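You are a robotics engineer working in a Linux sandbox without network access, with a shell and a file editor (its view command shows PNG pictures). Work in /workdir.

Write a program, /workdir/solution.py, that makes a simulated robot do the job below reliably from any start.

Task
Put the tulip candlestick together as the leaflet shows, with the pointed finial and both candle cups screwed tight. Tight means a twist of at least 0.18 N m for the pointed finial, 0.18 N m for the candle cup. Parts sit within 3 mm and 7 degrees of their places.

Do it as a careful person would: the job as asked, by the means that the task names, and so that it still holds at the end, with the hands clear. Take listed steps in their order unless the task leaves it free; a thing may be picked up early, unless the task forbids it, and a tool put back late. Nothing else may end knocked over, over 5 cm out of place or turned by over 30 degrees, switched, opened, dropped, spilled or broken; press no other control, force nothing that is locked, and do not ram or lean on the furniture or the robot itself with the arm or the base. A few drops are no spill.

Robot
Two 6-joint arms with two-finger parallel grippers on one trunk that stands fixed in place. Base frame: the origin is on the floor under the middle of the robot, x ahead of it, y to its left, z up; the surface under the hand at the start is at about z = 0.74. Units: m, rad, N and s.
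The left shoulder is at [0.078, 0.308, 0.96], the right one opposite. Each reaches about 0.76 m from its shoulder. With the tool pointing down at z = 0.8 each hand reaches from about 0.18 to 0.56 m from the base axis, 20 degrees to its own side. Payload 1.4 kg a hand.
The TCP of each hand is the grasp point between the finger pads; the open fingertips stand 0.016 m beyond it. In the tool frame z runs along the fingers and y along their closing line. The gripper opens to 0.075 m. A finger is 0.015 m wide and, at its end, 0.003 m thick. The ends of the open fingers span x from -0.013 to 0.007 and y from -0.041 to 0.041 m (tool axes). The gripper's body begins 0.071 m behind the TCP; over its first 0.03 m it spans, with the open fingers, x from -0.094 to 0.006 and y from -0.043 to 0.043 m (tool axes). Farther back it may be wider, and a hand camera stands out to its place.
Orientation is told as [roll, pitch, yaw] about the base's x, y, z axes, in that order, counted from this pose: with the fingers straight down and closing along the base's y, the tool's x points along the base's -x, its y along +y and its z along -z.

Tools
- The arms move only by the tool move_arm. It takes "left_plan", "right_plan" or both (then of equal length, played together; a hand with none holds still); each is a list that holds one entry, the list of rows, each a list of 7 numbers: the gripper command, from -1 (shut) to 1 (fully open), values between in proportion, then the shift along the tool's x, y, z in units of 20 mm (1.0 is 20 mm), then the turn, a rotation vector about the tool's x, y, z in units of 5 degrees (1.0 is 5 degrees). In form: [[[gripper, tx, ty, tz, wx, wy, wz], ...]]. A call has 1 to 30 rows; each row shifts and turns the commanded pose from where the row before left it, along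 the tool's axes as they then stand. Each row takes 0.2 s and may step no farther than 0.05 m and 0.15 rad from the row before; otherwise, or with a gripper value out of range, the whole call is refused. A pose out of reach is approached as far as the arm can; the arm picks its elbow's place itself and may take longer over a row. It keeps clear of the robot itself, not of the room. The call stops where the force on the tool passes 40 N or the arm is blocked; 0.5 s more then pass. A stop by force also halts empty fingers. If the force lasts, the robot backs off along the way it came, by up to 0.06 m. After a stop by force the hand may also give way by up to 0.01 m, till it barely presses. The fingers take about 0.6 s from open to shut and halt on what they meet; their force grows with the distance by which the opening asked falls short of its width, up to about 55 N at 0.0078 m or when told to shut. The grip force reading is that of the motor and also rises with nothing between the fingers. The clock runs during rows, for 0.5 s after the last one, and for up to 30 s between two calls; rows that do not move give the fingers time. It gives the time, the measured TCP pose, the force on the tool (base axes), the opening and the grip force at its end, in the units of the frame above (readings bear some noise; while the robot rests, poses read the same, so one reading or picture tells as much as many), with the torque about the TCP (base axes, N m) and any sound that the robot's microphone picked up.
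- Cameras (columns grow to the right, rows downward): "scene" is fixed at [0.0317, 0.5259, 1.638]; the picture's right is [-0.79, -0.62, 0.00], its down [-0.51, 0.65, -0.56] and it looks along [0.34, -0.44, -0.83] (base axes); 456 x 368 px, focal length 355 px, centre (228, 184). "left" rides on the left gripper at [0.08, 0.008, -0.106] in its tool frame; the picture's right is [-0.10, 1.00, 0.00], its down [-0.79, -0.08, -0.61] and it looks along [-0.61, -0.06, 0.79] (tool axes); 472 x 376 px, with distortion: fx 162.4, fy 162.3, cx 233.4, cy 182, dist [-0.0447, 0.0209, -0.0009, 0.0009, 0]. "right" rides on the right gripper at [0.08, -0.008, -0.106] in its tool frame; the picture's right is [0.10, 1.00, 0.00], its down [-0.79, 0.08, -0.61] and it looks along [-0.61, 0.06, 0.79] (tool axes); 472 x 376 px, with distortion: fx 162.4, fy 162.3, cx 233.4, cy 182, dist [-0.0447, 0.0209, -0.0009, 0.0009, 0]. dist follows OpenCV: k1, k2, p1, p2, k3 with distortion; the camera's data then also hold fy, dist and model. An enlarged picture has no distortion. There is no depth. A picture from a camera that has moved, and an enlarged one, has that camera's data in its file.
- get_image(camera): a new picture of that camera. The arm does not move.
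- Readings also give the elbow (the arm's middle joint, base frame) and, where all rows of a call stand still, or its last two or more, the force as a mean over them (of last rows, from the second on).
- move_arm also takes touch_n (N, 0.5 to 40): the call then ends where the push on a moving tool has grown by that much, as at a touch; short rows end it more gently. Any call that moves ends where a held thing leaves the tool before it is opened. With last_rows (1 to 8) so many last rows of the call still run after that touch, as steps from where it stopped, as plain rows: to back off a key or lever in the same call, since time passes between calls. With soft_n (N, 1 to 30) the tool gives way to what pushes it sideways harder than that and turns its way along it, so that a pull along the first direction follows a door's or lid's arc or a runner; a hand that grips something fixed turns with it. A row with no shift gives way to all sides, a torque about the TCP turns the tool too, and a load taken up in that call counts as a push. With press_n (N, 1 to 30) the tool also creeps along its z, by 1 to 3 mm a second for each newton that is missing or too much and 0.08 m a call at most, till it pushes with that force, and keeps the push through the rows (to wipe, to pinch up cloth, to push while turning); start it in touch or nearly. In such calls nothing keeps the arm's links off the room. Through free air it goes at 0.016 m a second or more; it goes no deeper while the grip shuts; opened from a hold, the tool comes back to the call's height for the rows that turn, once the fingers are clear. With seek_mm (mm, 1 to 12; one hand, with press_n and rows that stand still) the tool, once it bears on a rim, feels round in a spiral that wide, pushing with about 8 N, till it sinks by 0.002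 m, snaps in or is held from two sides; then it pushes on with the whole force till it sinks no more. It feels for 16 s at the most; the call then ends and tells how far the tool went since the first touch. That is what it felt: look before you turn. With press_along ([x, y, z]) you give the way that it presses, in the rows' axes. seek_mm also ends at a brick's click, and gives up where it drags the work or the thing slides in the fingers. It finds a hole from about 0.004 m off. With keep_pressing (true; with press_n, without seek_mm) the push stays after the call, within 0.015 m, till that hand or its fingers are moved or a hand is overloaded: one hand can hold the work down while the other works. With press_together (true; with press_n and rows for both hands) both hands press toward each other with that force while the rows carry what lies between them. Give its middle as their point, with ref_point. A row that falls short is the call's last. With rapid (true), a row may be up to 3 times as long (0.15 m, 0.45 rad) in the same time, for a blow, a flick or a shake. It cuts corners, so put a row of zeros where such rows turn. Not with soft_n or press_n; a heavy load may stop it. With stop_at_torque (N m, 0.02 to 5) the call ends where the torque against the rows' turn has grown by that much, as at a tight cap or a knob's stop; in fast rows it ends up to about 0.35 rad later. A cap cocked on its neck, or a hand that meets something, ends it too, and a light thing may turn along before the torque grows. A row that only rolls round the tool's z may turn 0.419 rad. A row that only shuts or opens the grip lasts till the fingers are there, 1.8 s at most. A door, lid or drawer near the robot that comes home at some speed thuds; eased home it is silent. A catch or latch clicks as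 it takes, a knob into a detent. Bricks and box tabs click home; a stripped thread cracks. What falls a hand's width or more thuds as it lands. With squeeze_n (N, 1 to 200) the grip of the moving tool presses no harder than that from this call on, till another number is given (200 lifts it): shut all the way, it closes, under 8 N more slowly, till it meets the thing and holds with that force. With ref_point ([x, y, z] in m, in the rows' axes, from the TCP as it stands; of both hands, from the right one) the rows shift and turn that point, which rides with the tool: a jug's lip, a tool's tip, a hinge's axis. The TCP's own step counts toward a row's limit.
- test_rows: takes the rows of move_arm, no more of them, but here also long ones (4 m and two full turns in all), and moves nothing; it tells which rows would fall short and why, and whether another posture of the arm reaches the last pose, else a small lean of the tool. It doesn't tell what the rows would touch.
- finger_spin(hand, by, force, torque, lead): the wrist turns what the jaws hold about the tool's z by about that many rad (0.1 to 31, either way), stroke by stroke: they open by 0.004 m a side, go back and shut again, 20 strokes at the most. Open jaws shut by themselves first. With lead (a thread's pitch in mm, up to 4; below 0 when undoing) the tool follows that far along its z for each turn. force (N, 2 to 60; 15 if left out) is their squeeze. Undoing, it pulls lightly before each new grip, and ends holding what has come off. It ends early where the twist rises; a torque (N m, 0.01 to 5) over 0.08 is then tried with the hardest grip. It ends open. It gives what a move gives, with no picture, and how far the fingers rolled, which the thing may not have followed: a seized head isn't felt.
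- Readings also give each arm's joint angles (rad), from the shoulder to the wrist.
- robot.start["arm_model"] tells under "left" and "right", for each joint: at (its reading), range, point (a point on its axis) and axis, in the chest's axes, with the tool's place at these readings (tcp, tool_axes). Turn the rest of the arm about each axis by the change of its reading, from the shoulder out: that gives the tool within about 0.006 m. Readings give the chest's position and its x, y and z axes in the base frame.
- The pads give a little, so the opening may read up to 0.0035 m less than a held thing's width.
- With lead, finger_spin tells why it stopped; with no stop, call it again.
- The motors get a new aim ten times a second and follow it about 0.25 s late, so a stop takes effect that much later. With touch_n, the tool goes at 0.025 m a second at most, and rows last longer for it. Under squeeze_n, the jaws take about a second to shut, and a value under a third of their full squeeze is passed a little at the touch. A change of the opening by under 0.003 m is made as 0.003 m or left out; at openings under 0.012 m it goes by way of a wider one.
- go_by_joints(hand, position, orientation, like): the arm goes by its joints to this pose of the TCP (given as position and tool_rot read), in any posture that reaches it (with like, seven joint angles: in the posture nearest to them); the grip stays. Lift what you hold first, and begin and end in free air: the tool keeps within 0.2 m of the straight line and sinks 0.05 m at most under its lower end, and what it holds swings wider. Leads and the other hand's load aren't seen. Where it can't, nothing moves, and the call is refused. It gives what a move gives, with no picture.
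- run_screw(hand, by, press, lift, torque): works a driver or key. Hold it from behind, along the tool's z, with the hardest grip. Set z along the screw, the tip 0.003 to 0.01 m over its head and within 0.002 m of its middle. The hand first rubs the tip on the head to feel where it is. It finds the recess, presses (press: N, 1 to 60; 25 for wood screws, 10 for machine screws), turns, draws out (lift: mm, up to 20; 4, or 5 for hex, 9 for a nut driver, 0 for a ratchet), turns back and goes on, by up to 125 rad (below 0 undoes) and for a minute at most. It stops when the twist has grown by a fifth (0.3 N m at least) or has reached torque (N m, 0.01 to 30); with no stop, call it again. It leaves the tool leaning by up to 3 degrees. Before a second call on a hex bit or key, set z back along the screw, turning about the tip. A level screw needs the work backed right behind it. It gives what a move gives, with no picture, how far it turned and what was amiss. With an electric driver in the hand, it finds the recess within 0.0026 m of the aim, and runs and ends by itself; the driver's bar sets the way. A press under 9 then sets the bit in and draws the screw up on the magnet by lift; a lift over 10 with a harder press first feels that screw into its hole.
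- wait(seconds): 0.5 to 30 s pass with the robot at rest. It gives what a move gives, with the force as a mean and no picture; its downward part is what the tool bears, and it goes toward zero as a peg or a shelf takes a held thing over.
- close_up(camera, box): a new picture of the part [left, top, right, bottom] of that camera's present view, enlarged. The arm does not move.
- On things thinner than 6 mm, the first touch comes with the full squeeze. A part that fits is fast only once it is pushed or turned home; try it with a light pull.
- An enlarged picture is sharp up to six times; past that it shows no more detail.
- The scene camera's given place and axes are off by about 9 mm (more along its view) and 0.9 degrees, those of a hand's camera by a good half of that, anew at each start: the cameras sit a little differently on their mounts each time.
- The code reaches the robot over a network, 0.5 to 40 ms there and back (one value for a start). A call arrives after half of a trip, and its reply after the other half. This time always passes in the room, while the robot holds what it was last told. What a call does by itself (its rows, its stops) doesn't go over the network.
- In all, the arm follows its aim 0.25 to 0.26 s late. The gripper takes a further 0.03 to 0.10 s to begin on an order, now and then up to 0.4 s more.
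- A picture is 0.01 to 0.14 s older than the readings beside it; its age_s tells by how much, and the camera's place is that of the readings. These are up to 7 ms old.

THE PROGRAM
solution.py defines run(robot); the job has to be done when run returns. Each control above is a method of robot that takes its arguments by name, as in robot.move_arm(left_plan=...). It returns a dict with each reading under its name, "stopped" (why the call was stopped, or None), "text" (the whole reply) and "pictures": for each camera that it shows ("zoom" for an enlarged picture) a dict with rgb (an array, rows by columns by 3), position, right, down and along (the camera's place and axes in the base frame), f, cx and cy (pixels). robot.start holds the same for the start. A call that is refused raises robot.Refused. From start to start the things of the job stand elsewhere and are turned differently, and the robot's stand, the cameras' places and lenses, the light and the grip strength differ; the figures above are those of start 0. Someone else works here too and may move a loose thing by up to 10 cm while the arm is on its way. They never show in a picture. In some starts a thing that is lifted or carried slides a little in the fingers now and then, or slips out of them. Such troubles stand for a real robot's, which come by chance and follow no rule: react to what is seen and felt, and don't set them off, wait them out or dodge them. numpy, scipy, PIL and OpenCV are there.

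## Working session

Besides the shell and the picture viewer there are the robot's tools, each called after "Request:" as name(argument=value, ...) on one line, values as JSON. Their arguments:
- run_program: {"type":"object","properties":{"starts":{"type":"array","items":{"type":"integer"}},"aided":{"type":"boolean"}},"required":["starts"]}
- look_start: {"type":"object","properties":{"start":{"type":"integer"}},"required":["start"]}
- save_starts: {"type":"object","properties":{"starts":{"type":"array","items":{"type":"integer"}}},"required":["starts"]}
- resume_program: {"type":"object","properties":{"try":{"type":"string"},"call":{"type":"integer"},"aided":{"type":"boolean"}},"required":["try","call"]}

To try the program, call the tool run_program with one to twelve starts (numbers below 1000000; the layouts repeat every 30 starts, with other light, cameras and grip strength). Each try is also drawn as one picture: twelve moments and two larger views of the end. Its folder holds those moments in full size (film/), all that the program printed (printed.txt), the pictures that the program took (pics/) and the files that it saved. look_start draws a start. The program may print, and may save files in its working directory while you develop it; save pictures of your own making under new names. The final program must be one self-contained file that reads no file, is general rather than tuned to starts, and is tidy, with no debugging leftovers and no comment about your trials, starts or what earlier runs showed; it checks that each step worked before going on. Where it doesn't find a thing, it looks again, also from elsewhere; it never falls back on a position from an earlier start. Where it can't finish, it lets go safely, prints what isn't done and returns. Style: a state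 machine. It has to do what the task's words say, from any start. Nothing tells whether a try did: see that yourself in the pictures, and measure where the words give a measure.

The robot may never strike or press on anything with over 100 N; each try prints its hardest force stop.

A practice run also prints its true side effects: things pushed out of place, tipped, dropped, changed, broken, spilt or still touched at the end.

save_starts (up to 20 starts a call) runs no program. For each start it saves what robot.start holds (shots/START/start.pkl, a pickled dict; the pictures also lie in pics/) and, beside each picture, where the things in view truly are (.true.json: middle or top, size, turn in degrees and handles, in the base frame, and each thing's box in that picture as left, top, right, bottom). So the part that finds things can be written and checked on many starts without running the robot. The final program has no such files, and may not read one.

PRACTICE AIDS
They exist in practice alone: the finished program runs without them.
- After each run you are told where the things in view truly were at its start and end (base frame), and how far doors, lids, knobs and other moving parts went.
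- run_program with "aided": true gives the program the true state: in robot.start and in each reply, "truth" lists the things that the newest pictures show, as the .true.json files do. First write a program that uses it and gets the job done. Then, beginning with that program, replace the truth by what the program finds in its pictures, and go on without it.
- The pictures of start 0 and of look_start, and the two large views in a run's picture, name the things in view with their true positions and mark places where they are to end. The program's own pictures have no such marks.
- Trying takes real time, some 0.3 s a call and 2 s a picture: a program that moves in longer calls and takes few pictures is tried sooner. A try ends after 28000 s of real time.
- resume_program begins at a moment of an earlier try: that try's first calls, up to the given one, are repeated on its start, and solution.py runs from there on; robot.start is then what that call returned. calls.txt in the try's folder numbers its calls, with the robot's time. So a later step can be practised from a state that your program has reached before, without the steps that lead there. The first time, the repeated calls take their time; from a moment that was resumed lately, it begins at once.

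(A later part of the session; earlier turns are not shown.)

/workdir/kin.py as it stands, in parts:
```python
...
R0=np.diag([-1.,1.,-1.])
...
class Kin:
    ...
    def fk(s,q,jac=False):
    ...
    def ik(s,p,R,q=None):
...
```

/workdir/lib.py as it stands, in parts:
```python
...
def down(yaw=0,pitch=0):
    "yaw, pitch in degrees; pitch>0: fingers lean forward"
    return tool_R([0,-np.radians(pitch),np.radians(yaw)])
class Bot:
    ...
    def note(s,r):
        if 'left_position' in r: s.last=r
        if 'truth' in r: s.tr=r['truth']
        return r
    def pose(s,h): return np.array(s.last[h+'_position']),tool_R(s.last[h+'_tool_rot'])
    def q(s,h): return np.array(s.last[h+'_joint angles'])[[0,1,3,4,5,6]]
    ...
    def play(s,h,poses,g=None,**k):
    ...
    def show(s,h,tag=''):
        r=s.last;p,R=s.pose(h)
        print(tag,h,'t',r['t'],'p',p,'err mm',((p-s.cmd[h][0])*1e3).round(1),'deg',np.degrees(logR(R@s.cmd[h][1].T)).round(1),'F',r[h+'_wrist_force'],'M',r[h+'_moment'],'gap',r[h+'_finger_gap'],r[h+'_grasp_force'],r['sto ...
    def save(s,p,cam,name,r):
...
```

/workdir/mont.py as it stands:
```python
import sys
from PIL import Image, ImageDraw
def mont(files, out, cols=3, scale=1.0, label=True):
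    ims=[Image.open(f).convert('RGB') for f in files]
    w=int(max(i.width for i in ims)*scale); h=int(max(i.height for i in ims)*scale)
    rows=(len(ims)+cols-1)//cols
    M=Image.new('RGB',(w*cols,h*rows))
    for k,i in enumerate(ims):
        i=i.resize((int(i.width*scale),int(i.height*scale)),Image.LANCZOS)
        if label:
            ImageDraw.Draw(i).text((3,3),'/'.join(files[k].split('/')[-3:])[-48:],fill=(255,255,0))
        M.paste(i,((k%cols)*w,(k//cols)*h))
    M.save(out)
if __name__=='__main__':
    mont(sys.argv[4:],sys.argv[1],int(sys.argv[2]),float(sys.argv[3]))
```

```bash
cd /workdir; head -20 runs/006_start0/printed.txt | cut -c1-220; cat runs/006_start0/calls.txt | head -30; cd runs/006_start0; python3 ../../mont.py ../../tmp/a.png 4 1.0 v0{01,02,03,04,05,06,07,08,09,10,12,14,16,18,20,22}*.png;  python3 ../../mont.py ../../tmp/b.png 4 1.0 v0{23,24,25,26,27,28,29,30,31,32,33,34,35,36,37,38}*.png
```

```text
ball left t 1.9 p [0.2398 0.4655 0.8298] err mm [1.8 0.5 2.8] deg [ 0.8 -0.3  0.1] F [-0.3, 0.1, 0.5] M [0.0, 0.03, -0.02] gap 0.0749 0.0 
  box None [[233.7237 163.4439]]
collar left t 3.7 p [0.2432 0.3871 0.8179] err mm [-0.8  1.1 -0.1] deg [ 0.1  0.5 -0.3] F [0.9, 0.7, -0.4] M [-0.04, 0.02, -0.03] gap 0.0749 0.1 
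  box None [[234.7088 167.3239]]
finial left t 5.4 p [0.3287 0.3926 0.8284] err mm [-0.3  0.6  0.4] deg [ 0.5 -0.6 -0.2] F [-2.2, 0.5, 0.6] M [0.04, -0.01, -0.01] gap 0.0749 0.0 
  box None [[234.3048 165.5294]]
dish left t 7.6 p [0.4297 0.4781 0.8163] err mm [ 1.7 -0.9  2.3] deg [ 0.7 -0.7  0.2] F [-2.0, -0.9, 1.6] M [0.05, -0.04, 0.0] gap 0.0749 0.0 
  box None [[235.3197 163.2828]]
arm left t 10.1 p [0.3636 0.2981 0.8215] err mm [-1.4  1.1 -2.5] deg [ 0.1  0.8 -0.4] F [2.5, -0.9, -0.7] M [0.0, 0.02, -0.04] gap 0.0749 0.1 
  box None [[234.7916 168.6812]]
ball left t 12.9 p [0.2115 0.4667 0.8209] err mm [0.7 1.7 1. ] deg [0.4 0.2 0.3] F [0.6, 0.2, 0.2] M [0.0, 0.0, 0.02] gap 0.0749 0.1 
  box None [[233.4797 161.3318]]
collar left t 14.2 p [0.2158 0.3999 0.8129] err mm [-1.  13.9  2. ] deg [-0.4  0.  -0.2] F [-0.2, 1.2, -0.4] M [0.0, -0.04, -0.01] gap 0.0749 0.2 
  box None [[224.5661 162.0309]]
finial left t 15.9 p [0.2972 0.4033 0.821 ] err mm [-4.6 11.3  0.1] deg [-0.4  0.2 -0.2] F [-1.8, -0.2, -0.1] M [0.01, -0.02, 0.01] gap 0.0749 0.1 
  box None [[227.0963 164.7982]]
dish left t 18.1 p [0.3999 0.4926 0.81  ] err mm [-0.9 13.6  3.1] deg [ 0.5 -0.4  0.4] F [-0.6, -0.6, 0.2] M [0.01, -0.03, 0.03] gap 0.0749 0.0 
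  box None [[224.1226 160.9445]]
arm left t 20.6 p [0.3371 0.3105 0.8178] err mm [-0.7 13.5  0.9] deg [-0.4  0.4 -0.4] F [1.4, 0.8, -0.8] M [0.01, 0.02, -0.03] gap 0.0749 0.0 
  box None [[225.1731 163.0168]]
1 1.9 s move_arm
2 1.9 s get_image
3 2.1 s close_up
4 3.7 s move_arm
5 3.7 s get_image
6 3.8 s close_up
7 5.4 s move_arm
8 5.5 s get_image
9 5.5 s close_up
10 7.6 s move_arm
11 7.6 s get_image
12 7.7 s close_up
13 10.1 s move_arm
14 10.1 s get_image
15 10.2 s close_up
16 12.9 s move_arm
17 12.9 s get_image
18 13.0 s close_up
19 14.2 s move_arm
20 14.2 s get_image
21 14.3 s close_up
22 15.9 s move_arm
23 16.0 s get_image
24 16.1 s close_up
25 18.1 s move_arm
26 18.1 s get_image
27 18.2 s close_up
28 20.6 s move_arm
29 20.6 s get_image
30 20.8 s close_up
```

View /workdir/tmp/a.png

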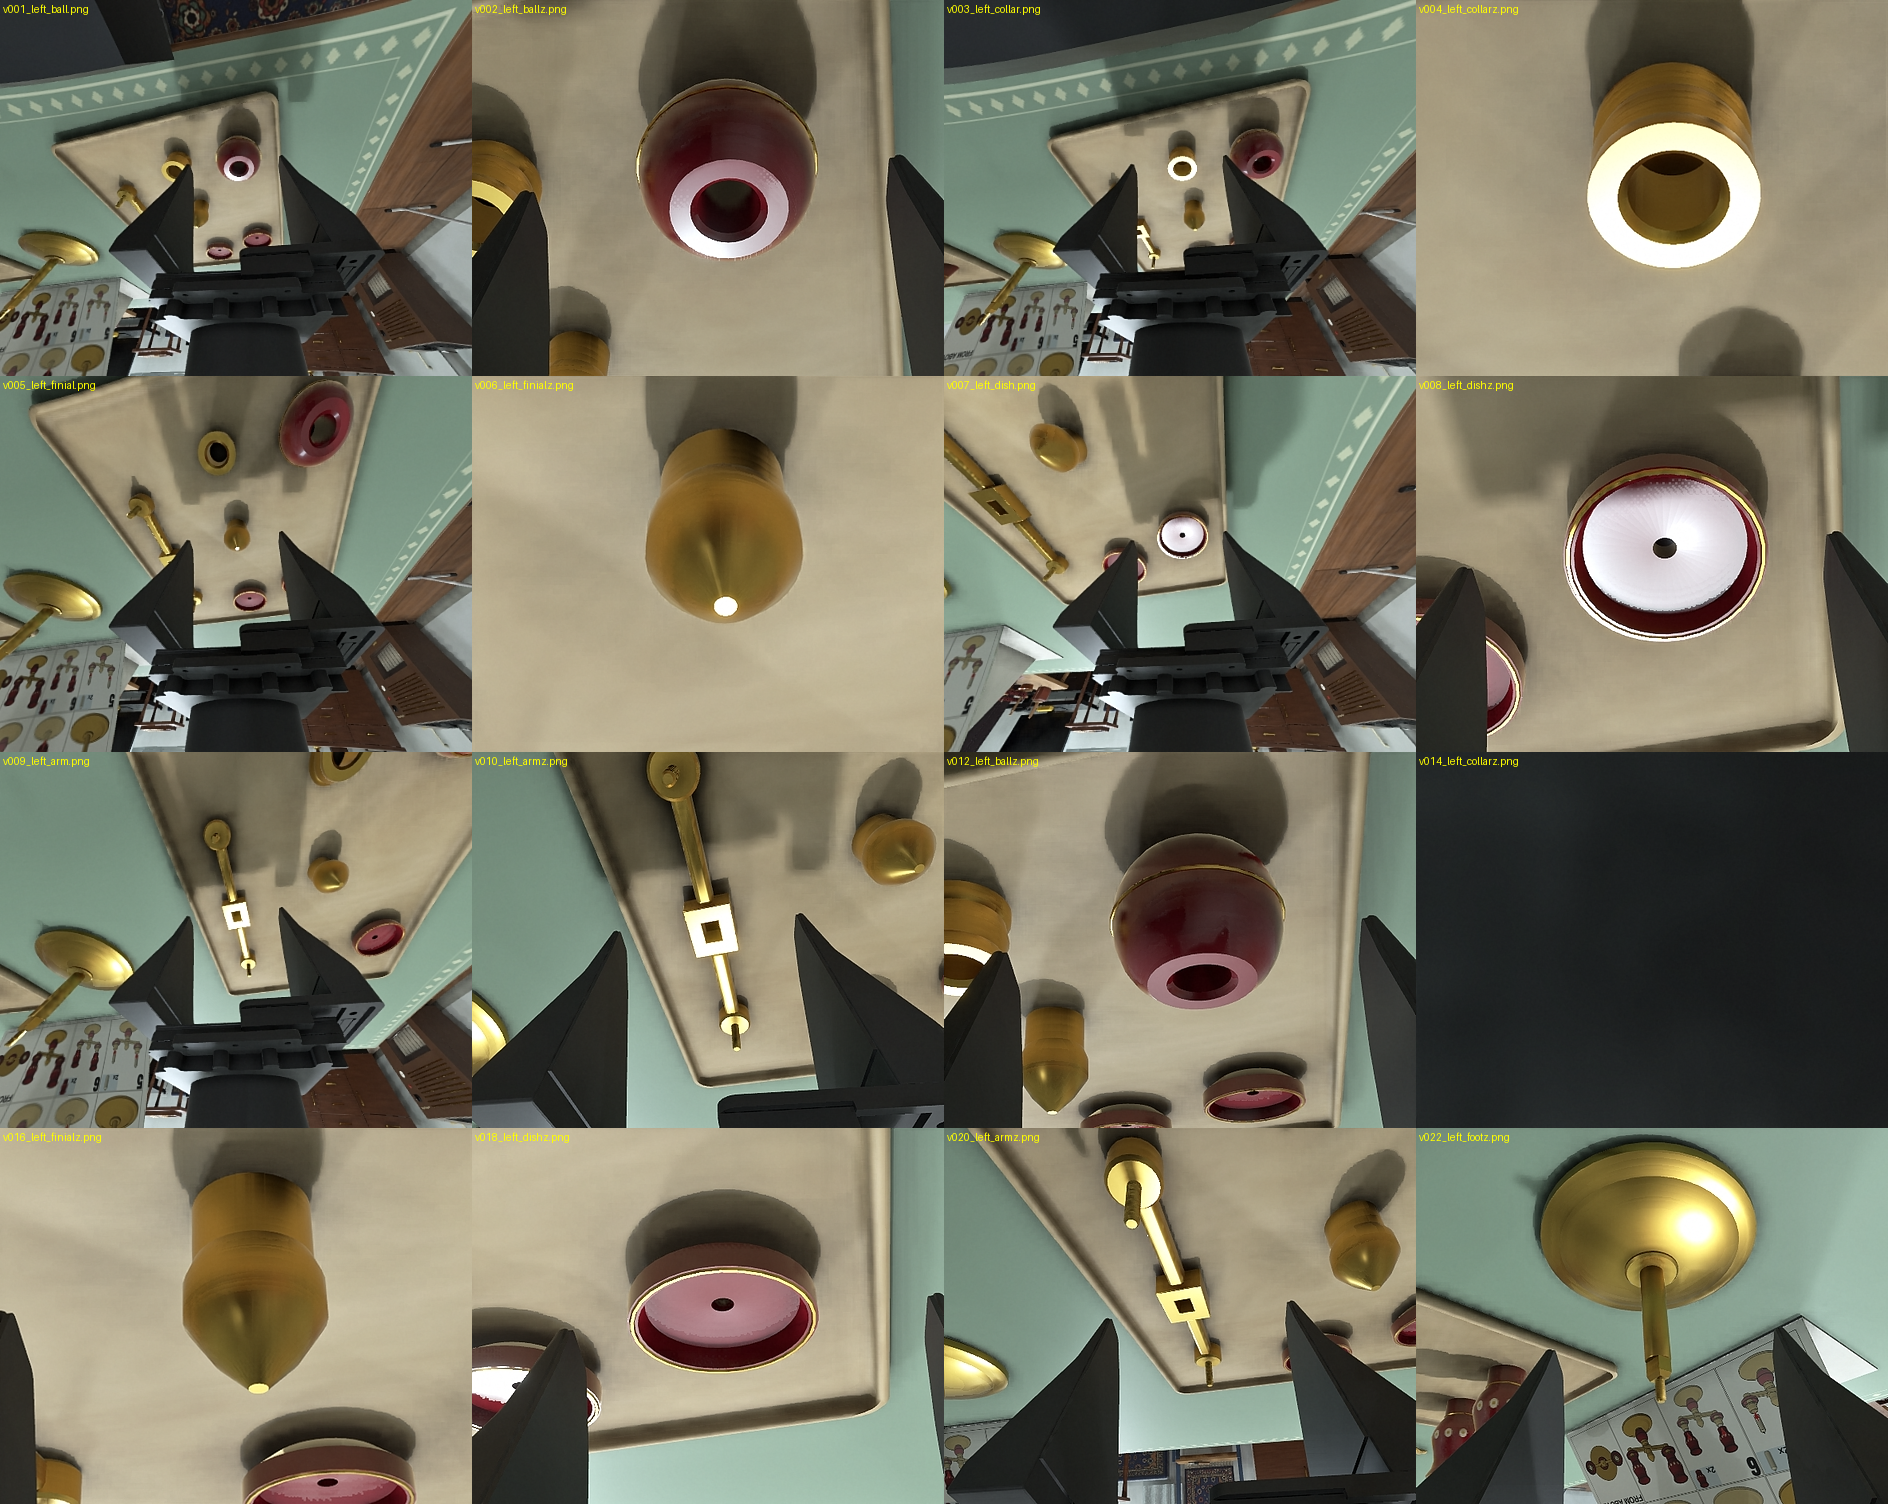

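View /workdir/tmp/b.png

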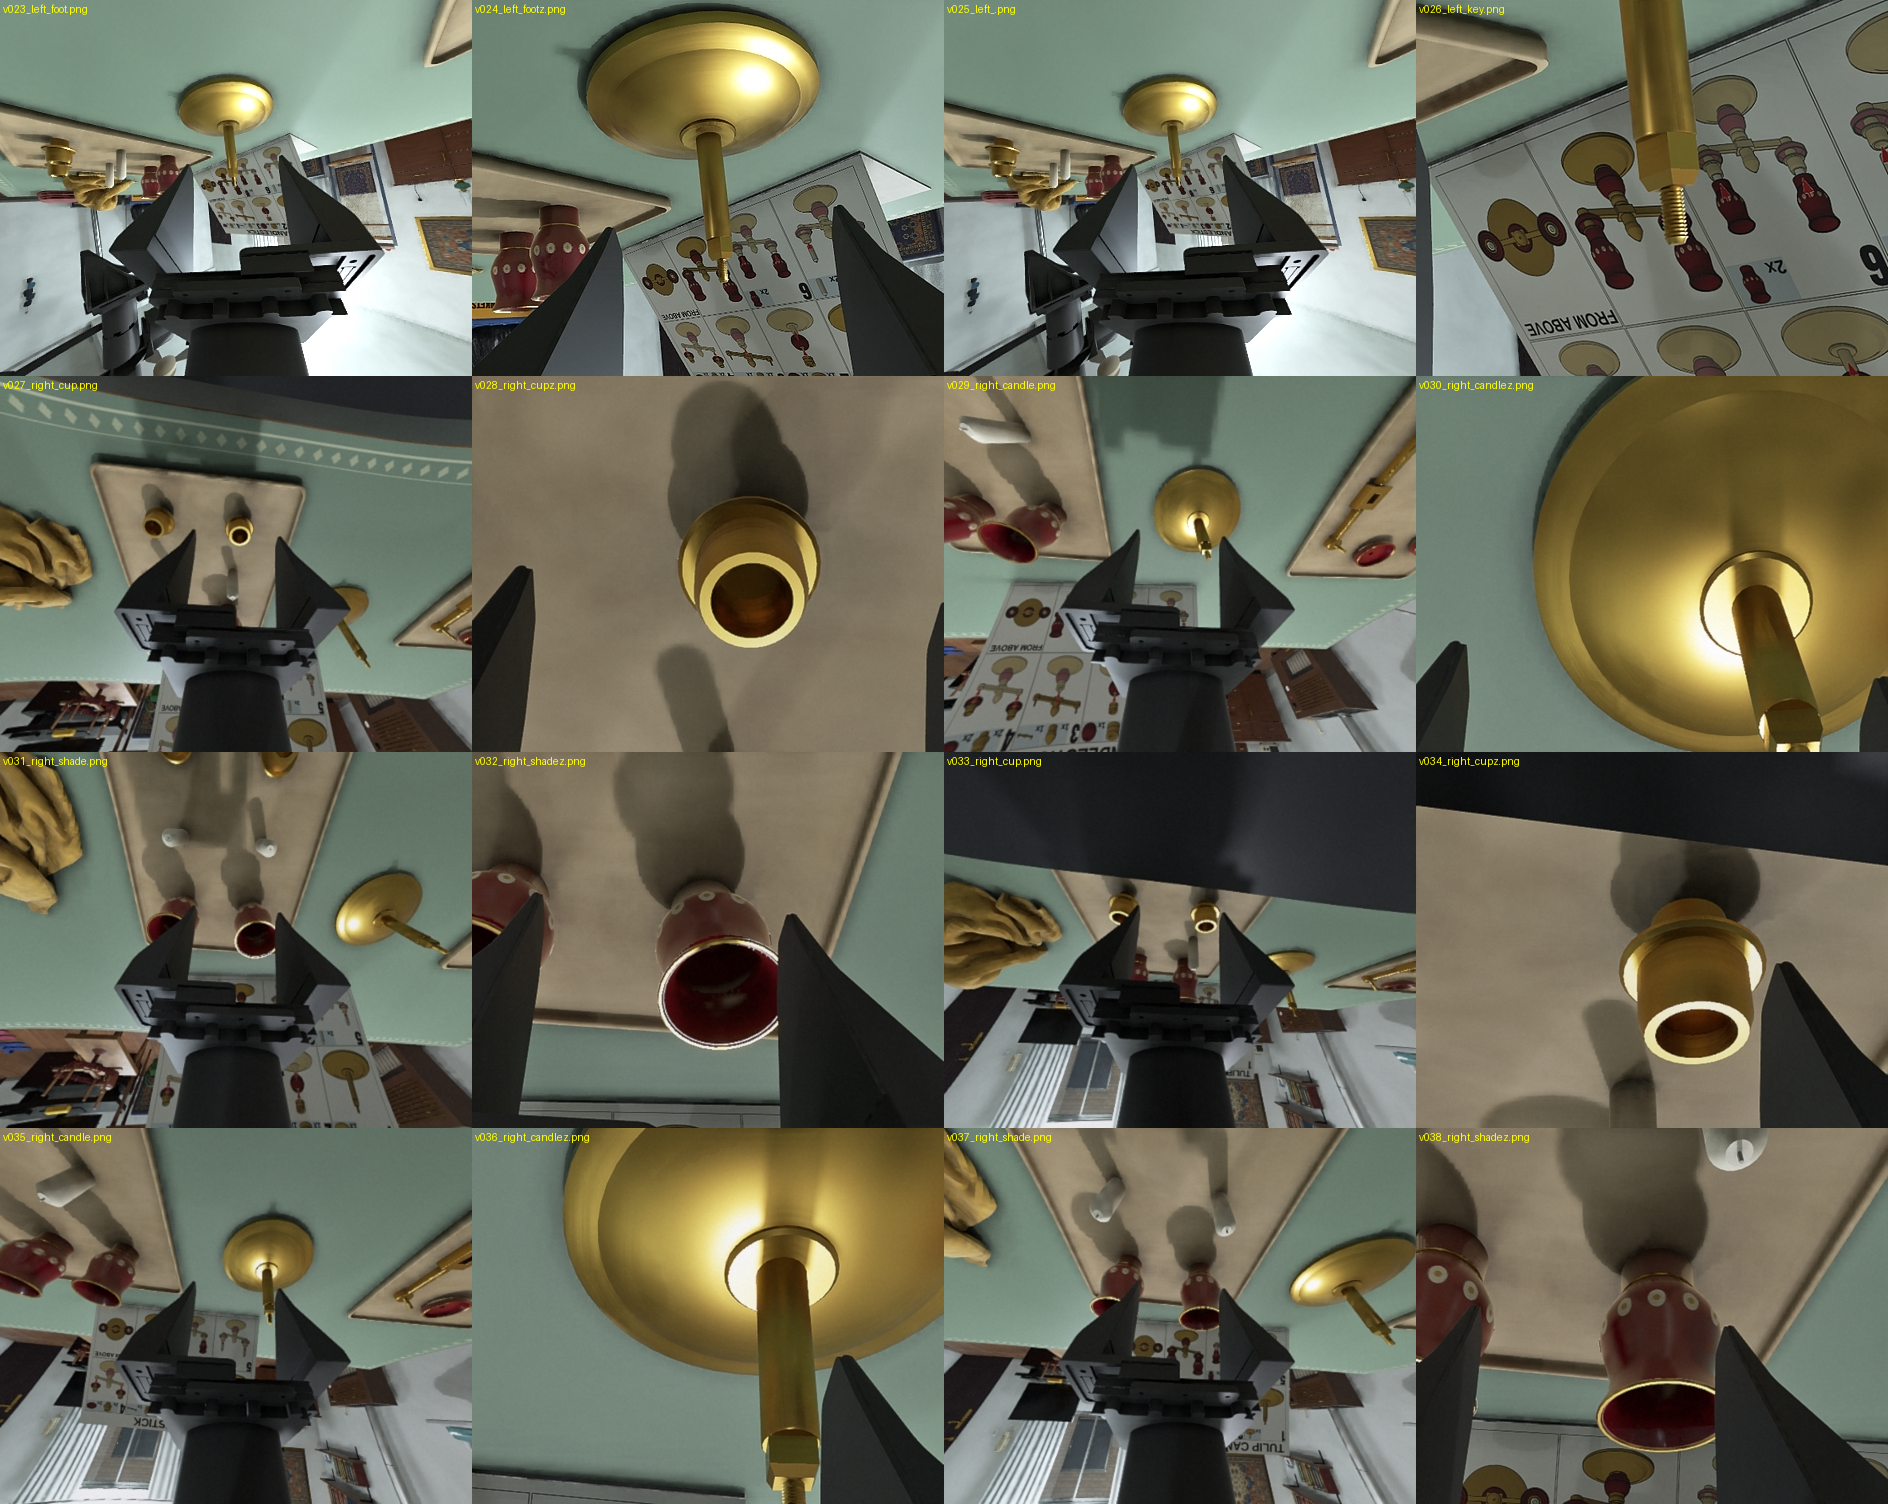

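```bash
cd /workdir; cat >> lib.py <<'EOF'
def rpy(R): return [float(x) for x in Rot.from_matrix(R@R0).as_euler('xyz')]
def gbj(b,h,p,R):
    r=b.note(b.r.go_by_joints(hand=h,position=[float(x) for x in p],orientation=rpy(R)))
    b.cmd[h]=(np.array(p,float),R); return r
def extra(r):
    return [l for l in r['text'].split('\n') if not l.startswith(('t:','left_','right_','chest ')) ]
EOF
cat > solution.py <<'EOF'
import sys; sys.path.insert(0,'/workdir')
from lib import *
def run(robot):
    b=Bot(robot); h='left'; K=b.K[h]
    p0=np.array([0.37,0.08,0.92]);R=down(-35)
    r=gbj(b,h,p0,R); print(extra(r)); b.show(h)
    q0,_=K.ik(p0,R,b.q(h))
    def rep(tag):
        qc,_=K.ik(*b.cmd[h],q0)
        p,Rr=b.pose(h)
        print(tag,'t',b.last['t'],'dp',((p-p0)*1e3).round(1),'q-q0',((b.q(h)-q0)*1e3).round(0),'q-qc',((b.q(h)-qc)*1e3).round(0),b.last[h+'_wrist_force'],extra(b.last))
    rep('start')
    def J(dqs): return [K.fk(q0+d) for d in dqs]
    one=np.ones(6)*np.array([1,1,-1,1,1,1])
    for rep_ in range(2):
      for sg in (1,-1):
        b.play(h,J([sg*one*a for a in (0.03,0.03,0.02,0.01,0,0)])); rep(f'approach {sg}')
    for sg in (1,-1):
        b.play(h,J([sg*one*a for a in (0.03,0.03,0.025,0.02,0.015,0.01,0.005,0,0,0)])); rep(f'slow approach {sg}')
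        b.play(h,J([0*one]*5)); rep('  hold')
    for sg in (1,-1):
        b.play(h,J([sg*one*a for a in (0.03,0.03,0,0,0)])); rep(f'step approach {sg}')
    for sg in (1,-1,1,-1):
        b.play(h,J([sg*one*0.03*(1-k/14)*(-1)**k for k in range(15)])); rep(f'dither fast {sg}')
    for sg in (1,-1,1,-1):
        b.play(h,J([sg*one*0.02*(1-(k//2)/10)*(-1)**(k//2) for k in range(21)])); rep(f'dither slow {sg}')
    b.play(h,J([-one*a for a in (0.03,0.03,0.02,0.01,0,0)])); rep(f'approach')
    for k in range(1,13):
        b.play(h,J([one*0.001*k])); rep(f'creep {k}')
    for k in range(11,-13,-2):
        b.play(h,J([one*0.001*k])); rep(f'creep {k}')
EOF
```

```text
(no output)
```

Request:
run_program(starts=[0,1], aided=true)

```text
start 0: the program ran to its end; ended at 71 s after 44 calls; force stops 0; side effects: none; picture: runs/007_start0/film.png
truly, at the start (base frame, m): candlestick foot middle [0.457, 0.036, 0.8], turned -79.0 degrees; red glass ball middle [0.263, 0.465, 0.767], turned -86.0 degrees; brass collar middle [0.269, 0.386, 0.758], turned -86.0 degrees; candlestick arm middle [0.39, 0.297, 0.764], turned 4.0 degrees; drip dish middle [0.453, 0.479, 0.754], turned -86.0 degrees; short candle middle [0.373, -0.2, 0.778], turned -89.0 degrees; tulip shade middle [0.478, -0.198, 0.792], turned -89.0 degrees; drip dish middle [0.489, 0.397, 0.754], turned -86.0 degrees; short candle middle [0.375, -0.311, 0.778], turned -89.0 degrees; tulip shade middle [0.48, -0.31, 0.792], turned -89.0 degrees; pointed finial middle [0.354, 0.392, 0.768], turned -86.0 degrees; candle cup middle [0.283, -0.201, 0.766], turned -89.0 degrees; candle cup middle [0.285, -0.313, 0.766], turned -89.0 degrees; right candlestick tray middle [0.394, -0.255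, 0.747], turned -89.0 degrees; left candlestick tray middle [0.384, 0.385, 0.747], turned -86.0 degrees; yellow t-shirt middle [0.401, -0.559, 0.773], its own corners (two of the hem, then the upper outer ends) [[0.337, -0.554, 0.741], [0.375, -0.564, 0.741], [0.426, -0.652, 0.741], [0.351, -0.48, 0.741]], the middle of its top edge [0.498, -0.575, 0.741], 22% lying open
truly, at the end (base frame, m): candlestick foot middle [0.457, 0.036, 0.8], turned -79.0 degrees; red glass ball middle [0.263, 0.465, 0.767], turned -86.0 degrees; brass collar middle [0.269, 0.386, 0.758], turned -86.0 degrees; candlestick arm middle [0.39, 0.297, 0.764], turned 4.0 degrees; drip dish middle [0.453, 0.479, 0.754], turned -86.0 degrees; short candle middle [0.373, -0.2, 0.778], turned -89.0 degrees; tulip shade middle [0.478, -0.198, 0.792], turned -89.0 degrees; drip dish middle [0.489, 0.397, 0.754], turned -86.0 degrees; short candle middle [0.375, -0.311, 0.778], turned -89.0 degrees; tulip shade middle [0.48, -0.31, 0.792], turned -89.0 degrees; pointed finial middle [0.354, 0.392, 0.768], turned -86.0 degrees; candle cup middle [0.283, -0.201, 0.766], turned -89.0 degrees; candle cup middle [0.285, -0.313, 0.766], turned -89.0 degrees; right candlestick tray middle [0.394, -0.255, 0.747], turned -89.0 degrees; left candlestick tray middle [0.384, 0.385, 0.747], turned -86.0 degrees; yellow t-shirt middle [0.401, -0.559, 0.773], its own corners (two of the hem, then the upper outer ends) [[0.337, -0.554, 0.741], [0.375, -0.564, 0.741], [0.426, -0.652, 0.741], [0.351, -0.48, 0.741]], the middle of its top edge [0.498, -0.575, 0.741], 22% lying open
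  -8. -10.] [-1.4, 0.7, 0.5] ["left joints allow a turn about the tool's z of: [2.094, -2.094]"]
creep 12 t 62.6 dp [-2.  -2.2  0.5] q-q0 [ 8. -1.  1.  1.  3.  3.] q-qc [ -4. -13.  13. -11.  -9.  -9.] [-1.2, 0.9, 0.6] ["left joints allow a turn about the tool's z of: [2.094, -2.094]"]
creep 11 t 63.4 dp [-2.  -2.3  0.5] q-q0 [ 8. -1.  1.  1.  3.  3.] q-qc [ -3. -12.  12. -10.  -8.  -8.] [-0.6, 2.3, 0.2] ["left joints allow a turn about the tool's z of: [2.094, -2.094]"]
creep 9 t 64.1 dp [-1.9 -2.2  0.5] q-q0 [ 8. -1.  1.  1.  3.  3.] q-qc [ -1. -10.  10.  -8.  -6.  -6.] [-1.8, 0.9, -0.2] ["left joints allow a turn about the tool's z of: [2.094, -2.094]"]
creep 7 t 64.8 dp [-1.7 -1.9  0.4] q-q0 [ 8. -1.  1.  2.  3.  1.] q-qc [ 1. -8.  8. -5. -4. -6.] [-1.8, 1.3, -0.1] ["left joints allow a turn about the tool's z of: [2.094, -2.094]"]
creep 5 t 65.5 dp [-1.7 -2.   0.5] q-q0 [ 8. -1.  1.  1.  3.  1.] q-qc [ 3. -6.  6. -4. -2. -4.] [-2.3, 0.8, -0.7] ["left joints allow a turn about the tool's z of: [2.094, -2.094]"]
creep 3 t 66.2 dp [-1.5 -1.8  0.9] q-q0 [ 6. -1. -1.  4.  2.  1.] q-qc [ 3. -4.  2.  1. -1. -2.] [-2.0, 1.6, -0.6] ["left joints allow a turn about the tool's z of: [2.094, -2.094]"]
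creep 1 t 67.0 dp [-0.9 -1.8  0.8] q-q0 [ 6. -1. -1.  1.  2.  1.] q-qc [ 5. -2. -0. -0.  1. -0.] [-1.8, 1.6, 0.0] ["left joints allow a turn about the tool's z of: [2.094, -2.094]"]
creep -1 t 67.8 dp [-0.8 -1.4  0.9] q-q0 [ 4. -1. -3.  2.  2.  1.] q-qc [ 5. -0. -4.  3.  3.  2.] [-0.9, 1.4, -1.2] ["left joints allow a turn about the tool's z of: [2.094, -2.094]"]
creep -3 t 68.5 dp [-0.3 -1.5  1. ] q-q0 [ 4. -1. -1.  1.  2.  1.] q-qc [ 7.  2. -4.  4.  5.  4.] [-0.5, 0.2, 0.7] ["left joints allow a turn about the tool's z of: [2.094, -2.094]"]
creep -5 t 69.2 dp [-0.2 -1.   1. ] q-q0 [ 3. -1. -1.  1.  2.  1.] q-qc [ 8.  4. -6.  6.  7.  6.] [-1.3, -0.4, 0.5] ["left joints allow a turn about the tool's z of: [2.094, -2.094]"]
creep -7 t 69.9 dp [-0.1 -1.1  1. ] q-q0 [ 3. -1. -1.  1.  2.  1.] q-qc [10.  6. -8.  8.  9.  8.] [-0.4, 0.1, -0.7] ["left joints allow a turn about the tool's z of: [2.094, -2.094]"]
creep -9 t 70.6 dp [0.4 0.2 1.1] q-q0 [-3. -1. -3.  2. -2. -1.] q-qc [  6.   8. -12.  11.   7.   8.] [-1.0, 0.8, 0.4] ["left joints allow a turn about the tool's z of: [2.094, -2.094]"]
creep -11 t 71.3 dp [ 0.9 -0.1 -0.2] q-q0 [-3. -1.  2. -6. -2. -1.] q-qc [ 8. 10. -9.  5.  9. 10.] [0.0, -0.1, 0.3] ["left joints allow a turn about the tool's z of: [2.094, -2.094]"]

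start 1: the program ran to its end; ended at 72 s after 44 calls; force stops 0; side effects: none; picture: runs/007_start1/film.png
truly, at the start (base frame, m): candlestick foot middle [0.523, -0.059, 0.8], turned -69.0 degrees; red glass ball middle [0.354, 0.37, 0.767], turned -102.0 degrees; brass collar middle [0.338, 0.293, 0.758], turned -102.0 degrees; candlestick arm middle [0.431, 0.174, 0.764], turned -12.0 degrees; drip dish middle [0.54, 0.332, 0.754], turned -102.0 degrees; tulip shade middle [0.493, -0.3, 0.792], turned -91.0 degrees; drip dish middle [0.553, 0.244, 0.754], turned -102.0 degrees; short candle middle [0.386, -0.41, 0.778], turned -91.0 degrees; tulip shade middle [0.491, -0.411, 0.792], turned -91.0 degrees; pointed finial middle [0.421, 0.276, 0.768], turned -102.0 degrees; candle cup middle [0.298, -0.297, 0.766], turned -91.0 degrees; candle cup middle [0.296, -0.408, 0.766], turned -91.0 degrees; left candlestick tray middle [0.449, 0.26, 0.747], turned -102.0 degrees; right candlestick tray middle [0.407, -0.354, 0.747], turned -91.0 degrees; yellow t-shirt middle [0.451, -0.659, 0.773], its own corners (two of the hem, then the upper outer ends) [[0.387, -0.654, 0.741], [0.425, -0.664, 0.741], [0.476, -0.752, 0.741], [0.401, -0.58, 0.741]], the middle of its top edge [0.548, -0.675, 0.741], 22% lying open
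truly, at the end (base frame, m): candlestick foot middle [0.523, -0.059, 0.8], turned -69.0 degrees; red glass ball middle [0.354, 0.37, 0.767], turned -102.0 degrees; brass collar middle [0.338, 0.293, 0.758], turned -102.0 degrees; candlestick arm middle [0.431, 0.174, 0.764], turned -12.0 degrees; drip dish middle [0.54, 0.332, 0.754], turned -102.0 degrees; tulip shade middle [0.493, -0.3, 0.792], turned -91.0 degrees; drip dish middle [0.553, 0.244, 0.754], turned -102.0 degrees; short candle middle [0.386, -0.41, 0.778], turned -91.0 degrees; tulip shade middle [0.491, -0.411, 0.792], turned -91.0 degrees; pointed finial middle [0.421, 0.276, 0.768], turned -102.0 degrees; candle cup middle [0.298, -0.297, 0.766], turned -91.0 degrees; candle cup middle [0.296, -0.408, 0.766], turned -91.0 degrees; left candlestick tray middle [0.449, 0.26, 0.747], turned -102.0 degrees; right candlestick tray middle [0.407, -0.354, 0.747], turned -91.0 degrees; yellow t-shirt middle [0.451, -0.659, 0.773], its own corners (two of the hem, then the upper outer ends) [[0.387, -0.654, 0.741], [0.425, -0.664, 0.741], [0.476, -0.752, 0.741], [0.401, -0.58, 0.741]], the middle of its top edge [0.548, -0.675, 0.741], 22% lying open
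] [-0.9, 0.5, -0.7] ["left joints allow a turn about the tool's z of: [2.094, -2.094]"]
creep 12 t 63.1 dp [-2.4 -2.1  0. ] q-q0 [11.  5. -7. 10.  7.  8.] q-qc [-1. -7.  5. -2. -5. -4.] [-1.0, 1.6, -0.4] ["left joints allow a turn about the tool's z of: [2.094, -2.094]"]
creep 11 t 63.9 dp [-2.4 -2.1  0.1] q-q0 [11.  5. -7. 10.  5.  8.] q-qc [-0. -6.  4. -1. -6. -3.] [-1.0, 2.4, 0.0] ["left joints allow a turn about the tool's z of: [2.094, -2.094]"]
creep 9 t 64.6 dp [-1.9 -2.5  0.6] q-q0 [ 11.   5. -11.  10.   5.   8.] q-qc [ 2. -4. -2.  1. -4. -1.] [-0.5, 0.5, 0.7] ["left joints allow a turn about the tool's z of: [2.094, -2.094]"]
creep 7 t 65.3 dp [-1.9 -2.3  0.6] q-q0 [ 11.   5. -11.  10.   5.   8.] q-qc [ 4. -2. -4.  3. -2.  1.] [-1.0, 0.3, 0.7] ["left joints allow a turn about the tool's z of: [2.094, -2.094]"]
creep 5 t 66.0 dp [-1.  -1.7  0.6] q-q0 [ 7.  5. -9.  9.  5.  6.] q-qc [ 2. -0. -4.  4.  0.  1.] [0.6, -1.0, 0.4] ["left joints allow a turn about the tool's z of: [2.094, -2.094]"]
creep 3 t 66.8 dp [-1.  -1.4  0.6] q-q0 [ 7.  5. -9. 10.  5.  6.] q-qc [ 4.  2. -6.  7.  2.  3.] [0.3, 0.9, 0.5] ["left joints allow a turn about the tool's z of: [2.094, -2.094]"]
creep 1 t 67.5 dp [-1.  -1.3  0.6] q-q0 [ 5.  5. -9. 10.  5.  6.] q-qc [ 4.  4. -8.  9.  4.  5.] [-0.7, -0.1, -1.0] ["left joints allow a turn about the tool's z of: [2.094, -2.094]"]
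creep -1 t 68.2 dp [-0.9 -1.1  0.6] q-q0 [ 5.  5. -9. 10.  5.  6.] q-qc [  6.   6. -10.  11.   6.   7.] [0.3, 0.5, -0.1] ["left joints allow a turn about the tool's z of: [2.094, -2.094]"]
creep -3 t 69.0 dp [-0.3 -0.4  0.7] q-q0 [ 4.  5. -9. 10.  2. -4.] q-qc [  7.   8. -12.  13.   5.  -1.] [-2.3, 0.8, -0.3] ["left joints allow a turn about the tool's z of: [2.094, -2.094]"]
creep -5 t 69.7 dp [0.2 0.  0.7] q-q0 [ 2.  5. -9.  9.  2. -4.] q-qc [  7.  10. -14.  14.   7.   1.] [0.7, 0.3, -0.6] ["left joints allow a turn about the tool's z of: [2.094, -2.094]"]
creep -7 t 70.4 dp [ 0.6 -0.3 -1.4] q-q0 [-0.  5. -0. -2.  2. -4.] q-qc [ 7. 12. -7.  5.  9.  3.] [1.5, -1.6, 0.1] ["left joints allow a turn about the tool's z of: [2.094, -2.094]"]
creep -9 t 71.2 dp [ 0.9 -0.1 -1.4] q-q0 [-0.  5. -0. -4.  2. -4.] q-qc [ 9. 14. -9.  5. 11.  5.] [1.0, -1.1, 0.0] ["left joints allow a turn about the tool's z of: [2.094, -2.094]"]
creep -11 t 71.9 dp [ 0.8  0.  -1.4] q-q0 [-0.  5. -0. -2.  2. -4.] q-qc [ 11.  16. -11.   9.  13.   7.] [1.8, -0.5, -0.9] ["left joints allow a turn about the tool's z of: [2.094, -2.094]"]
```

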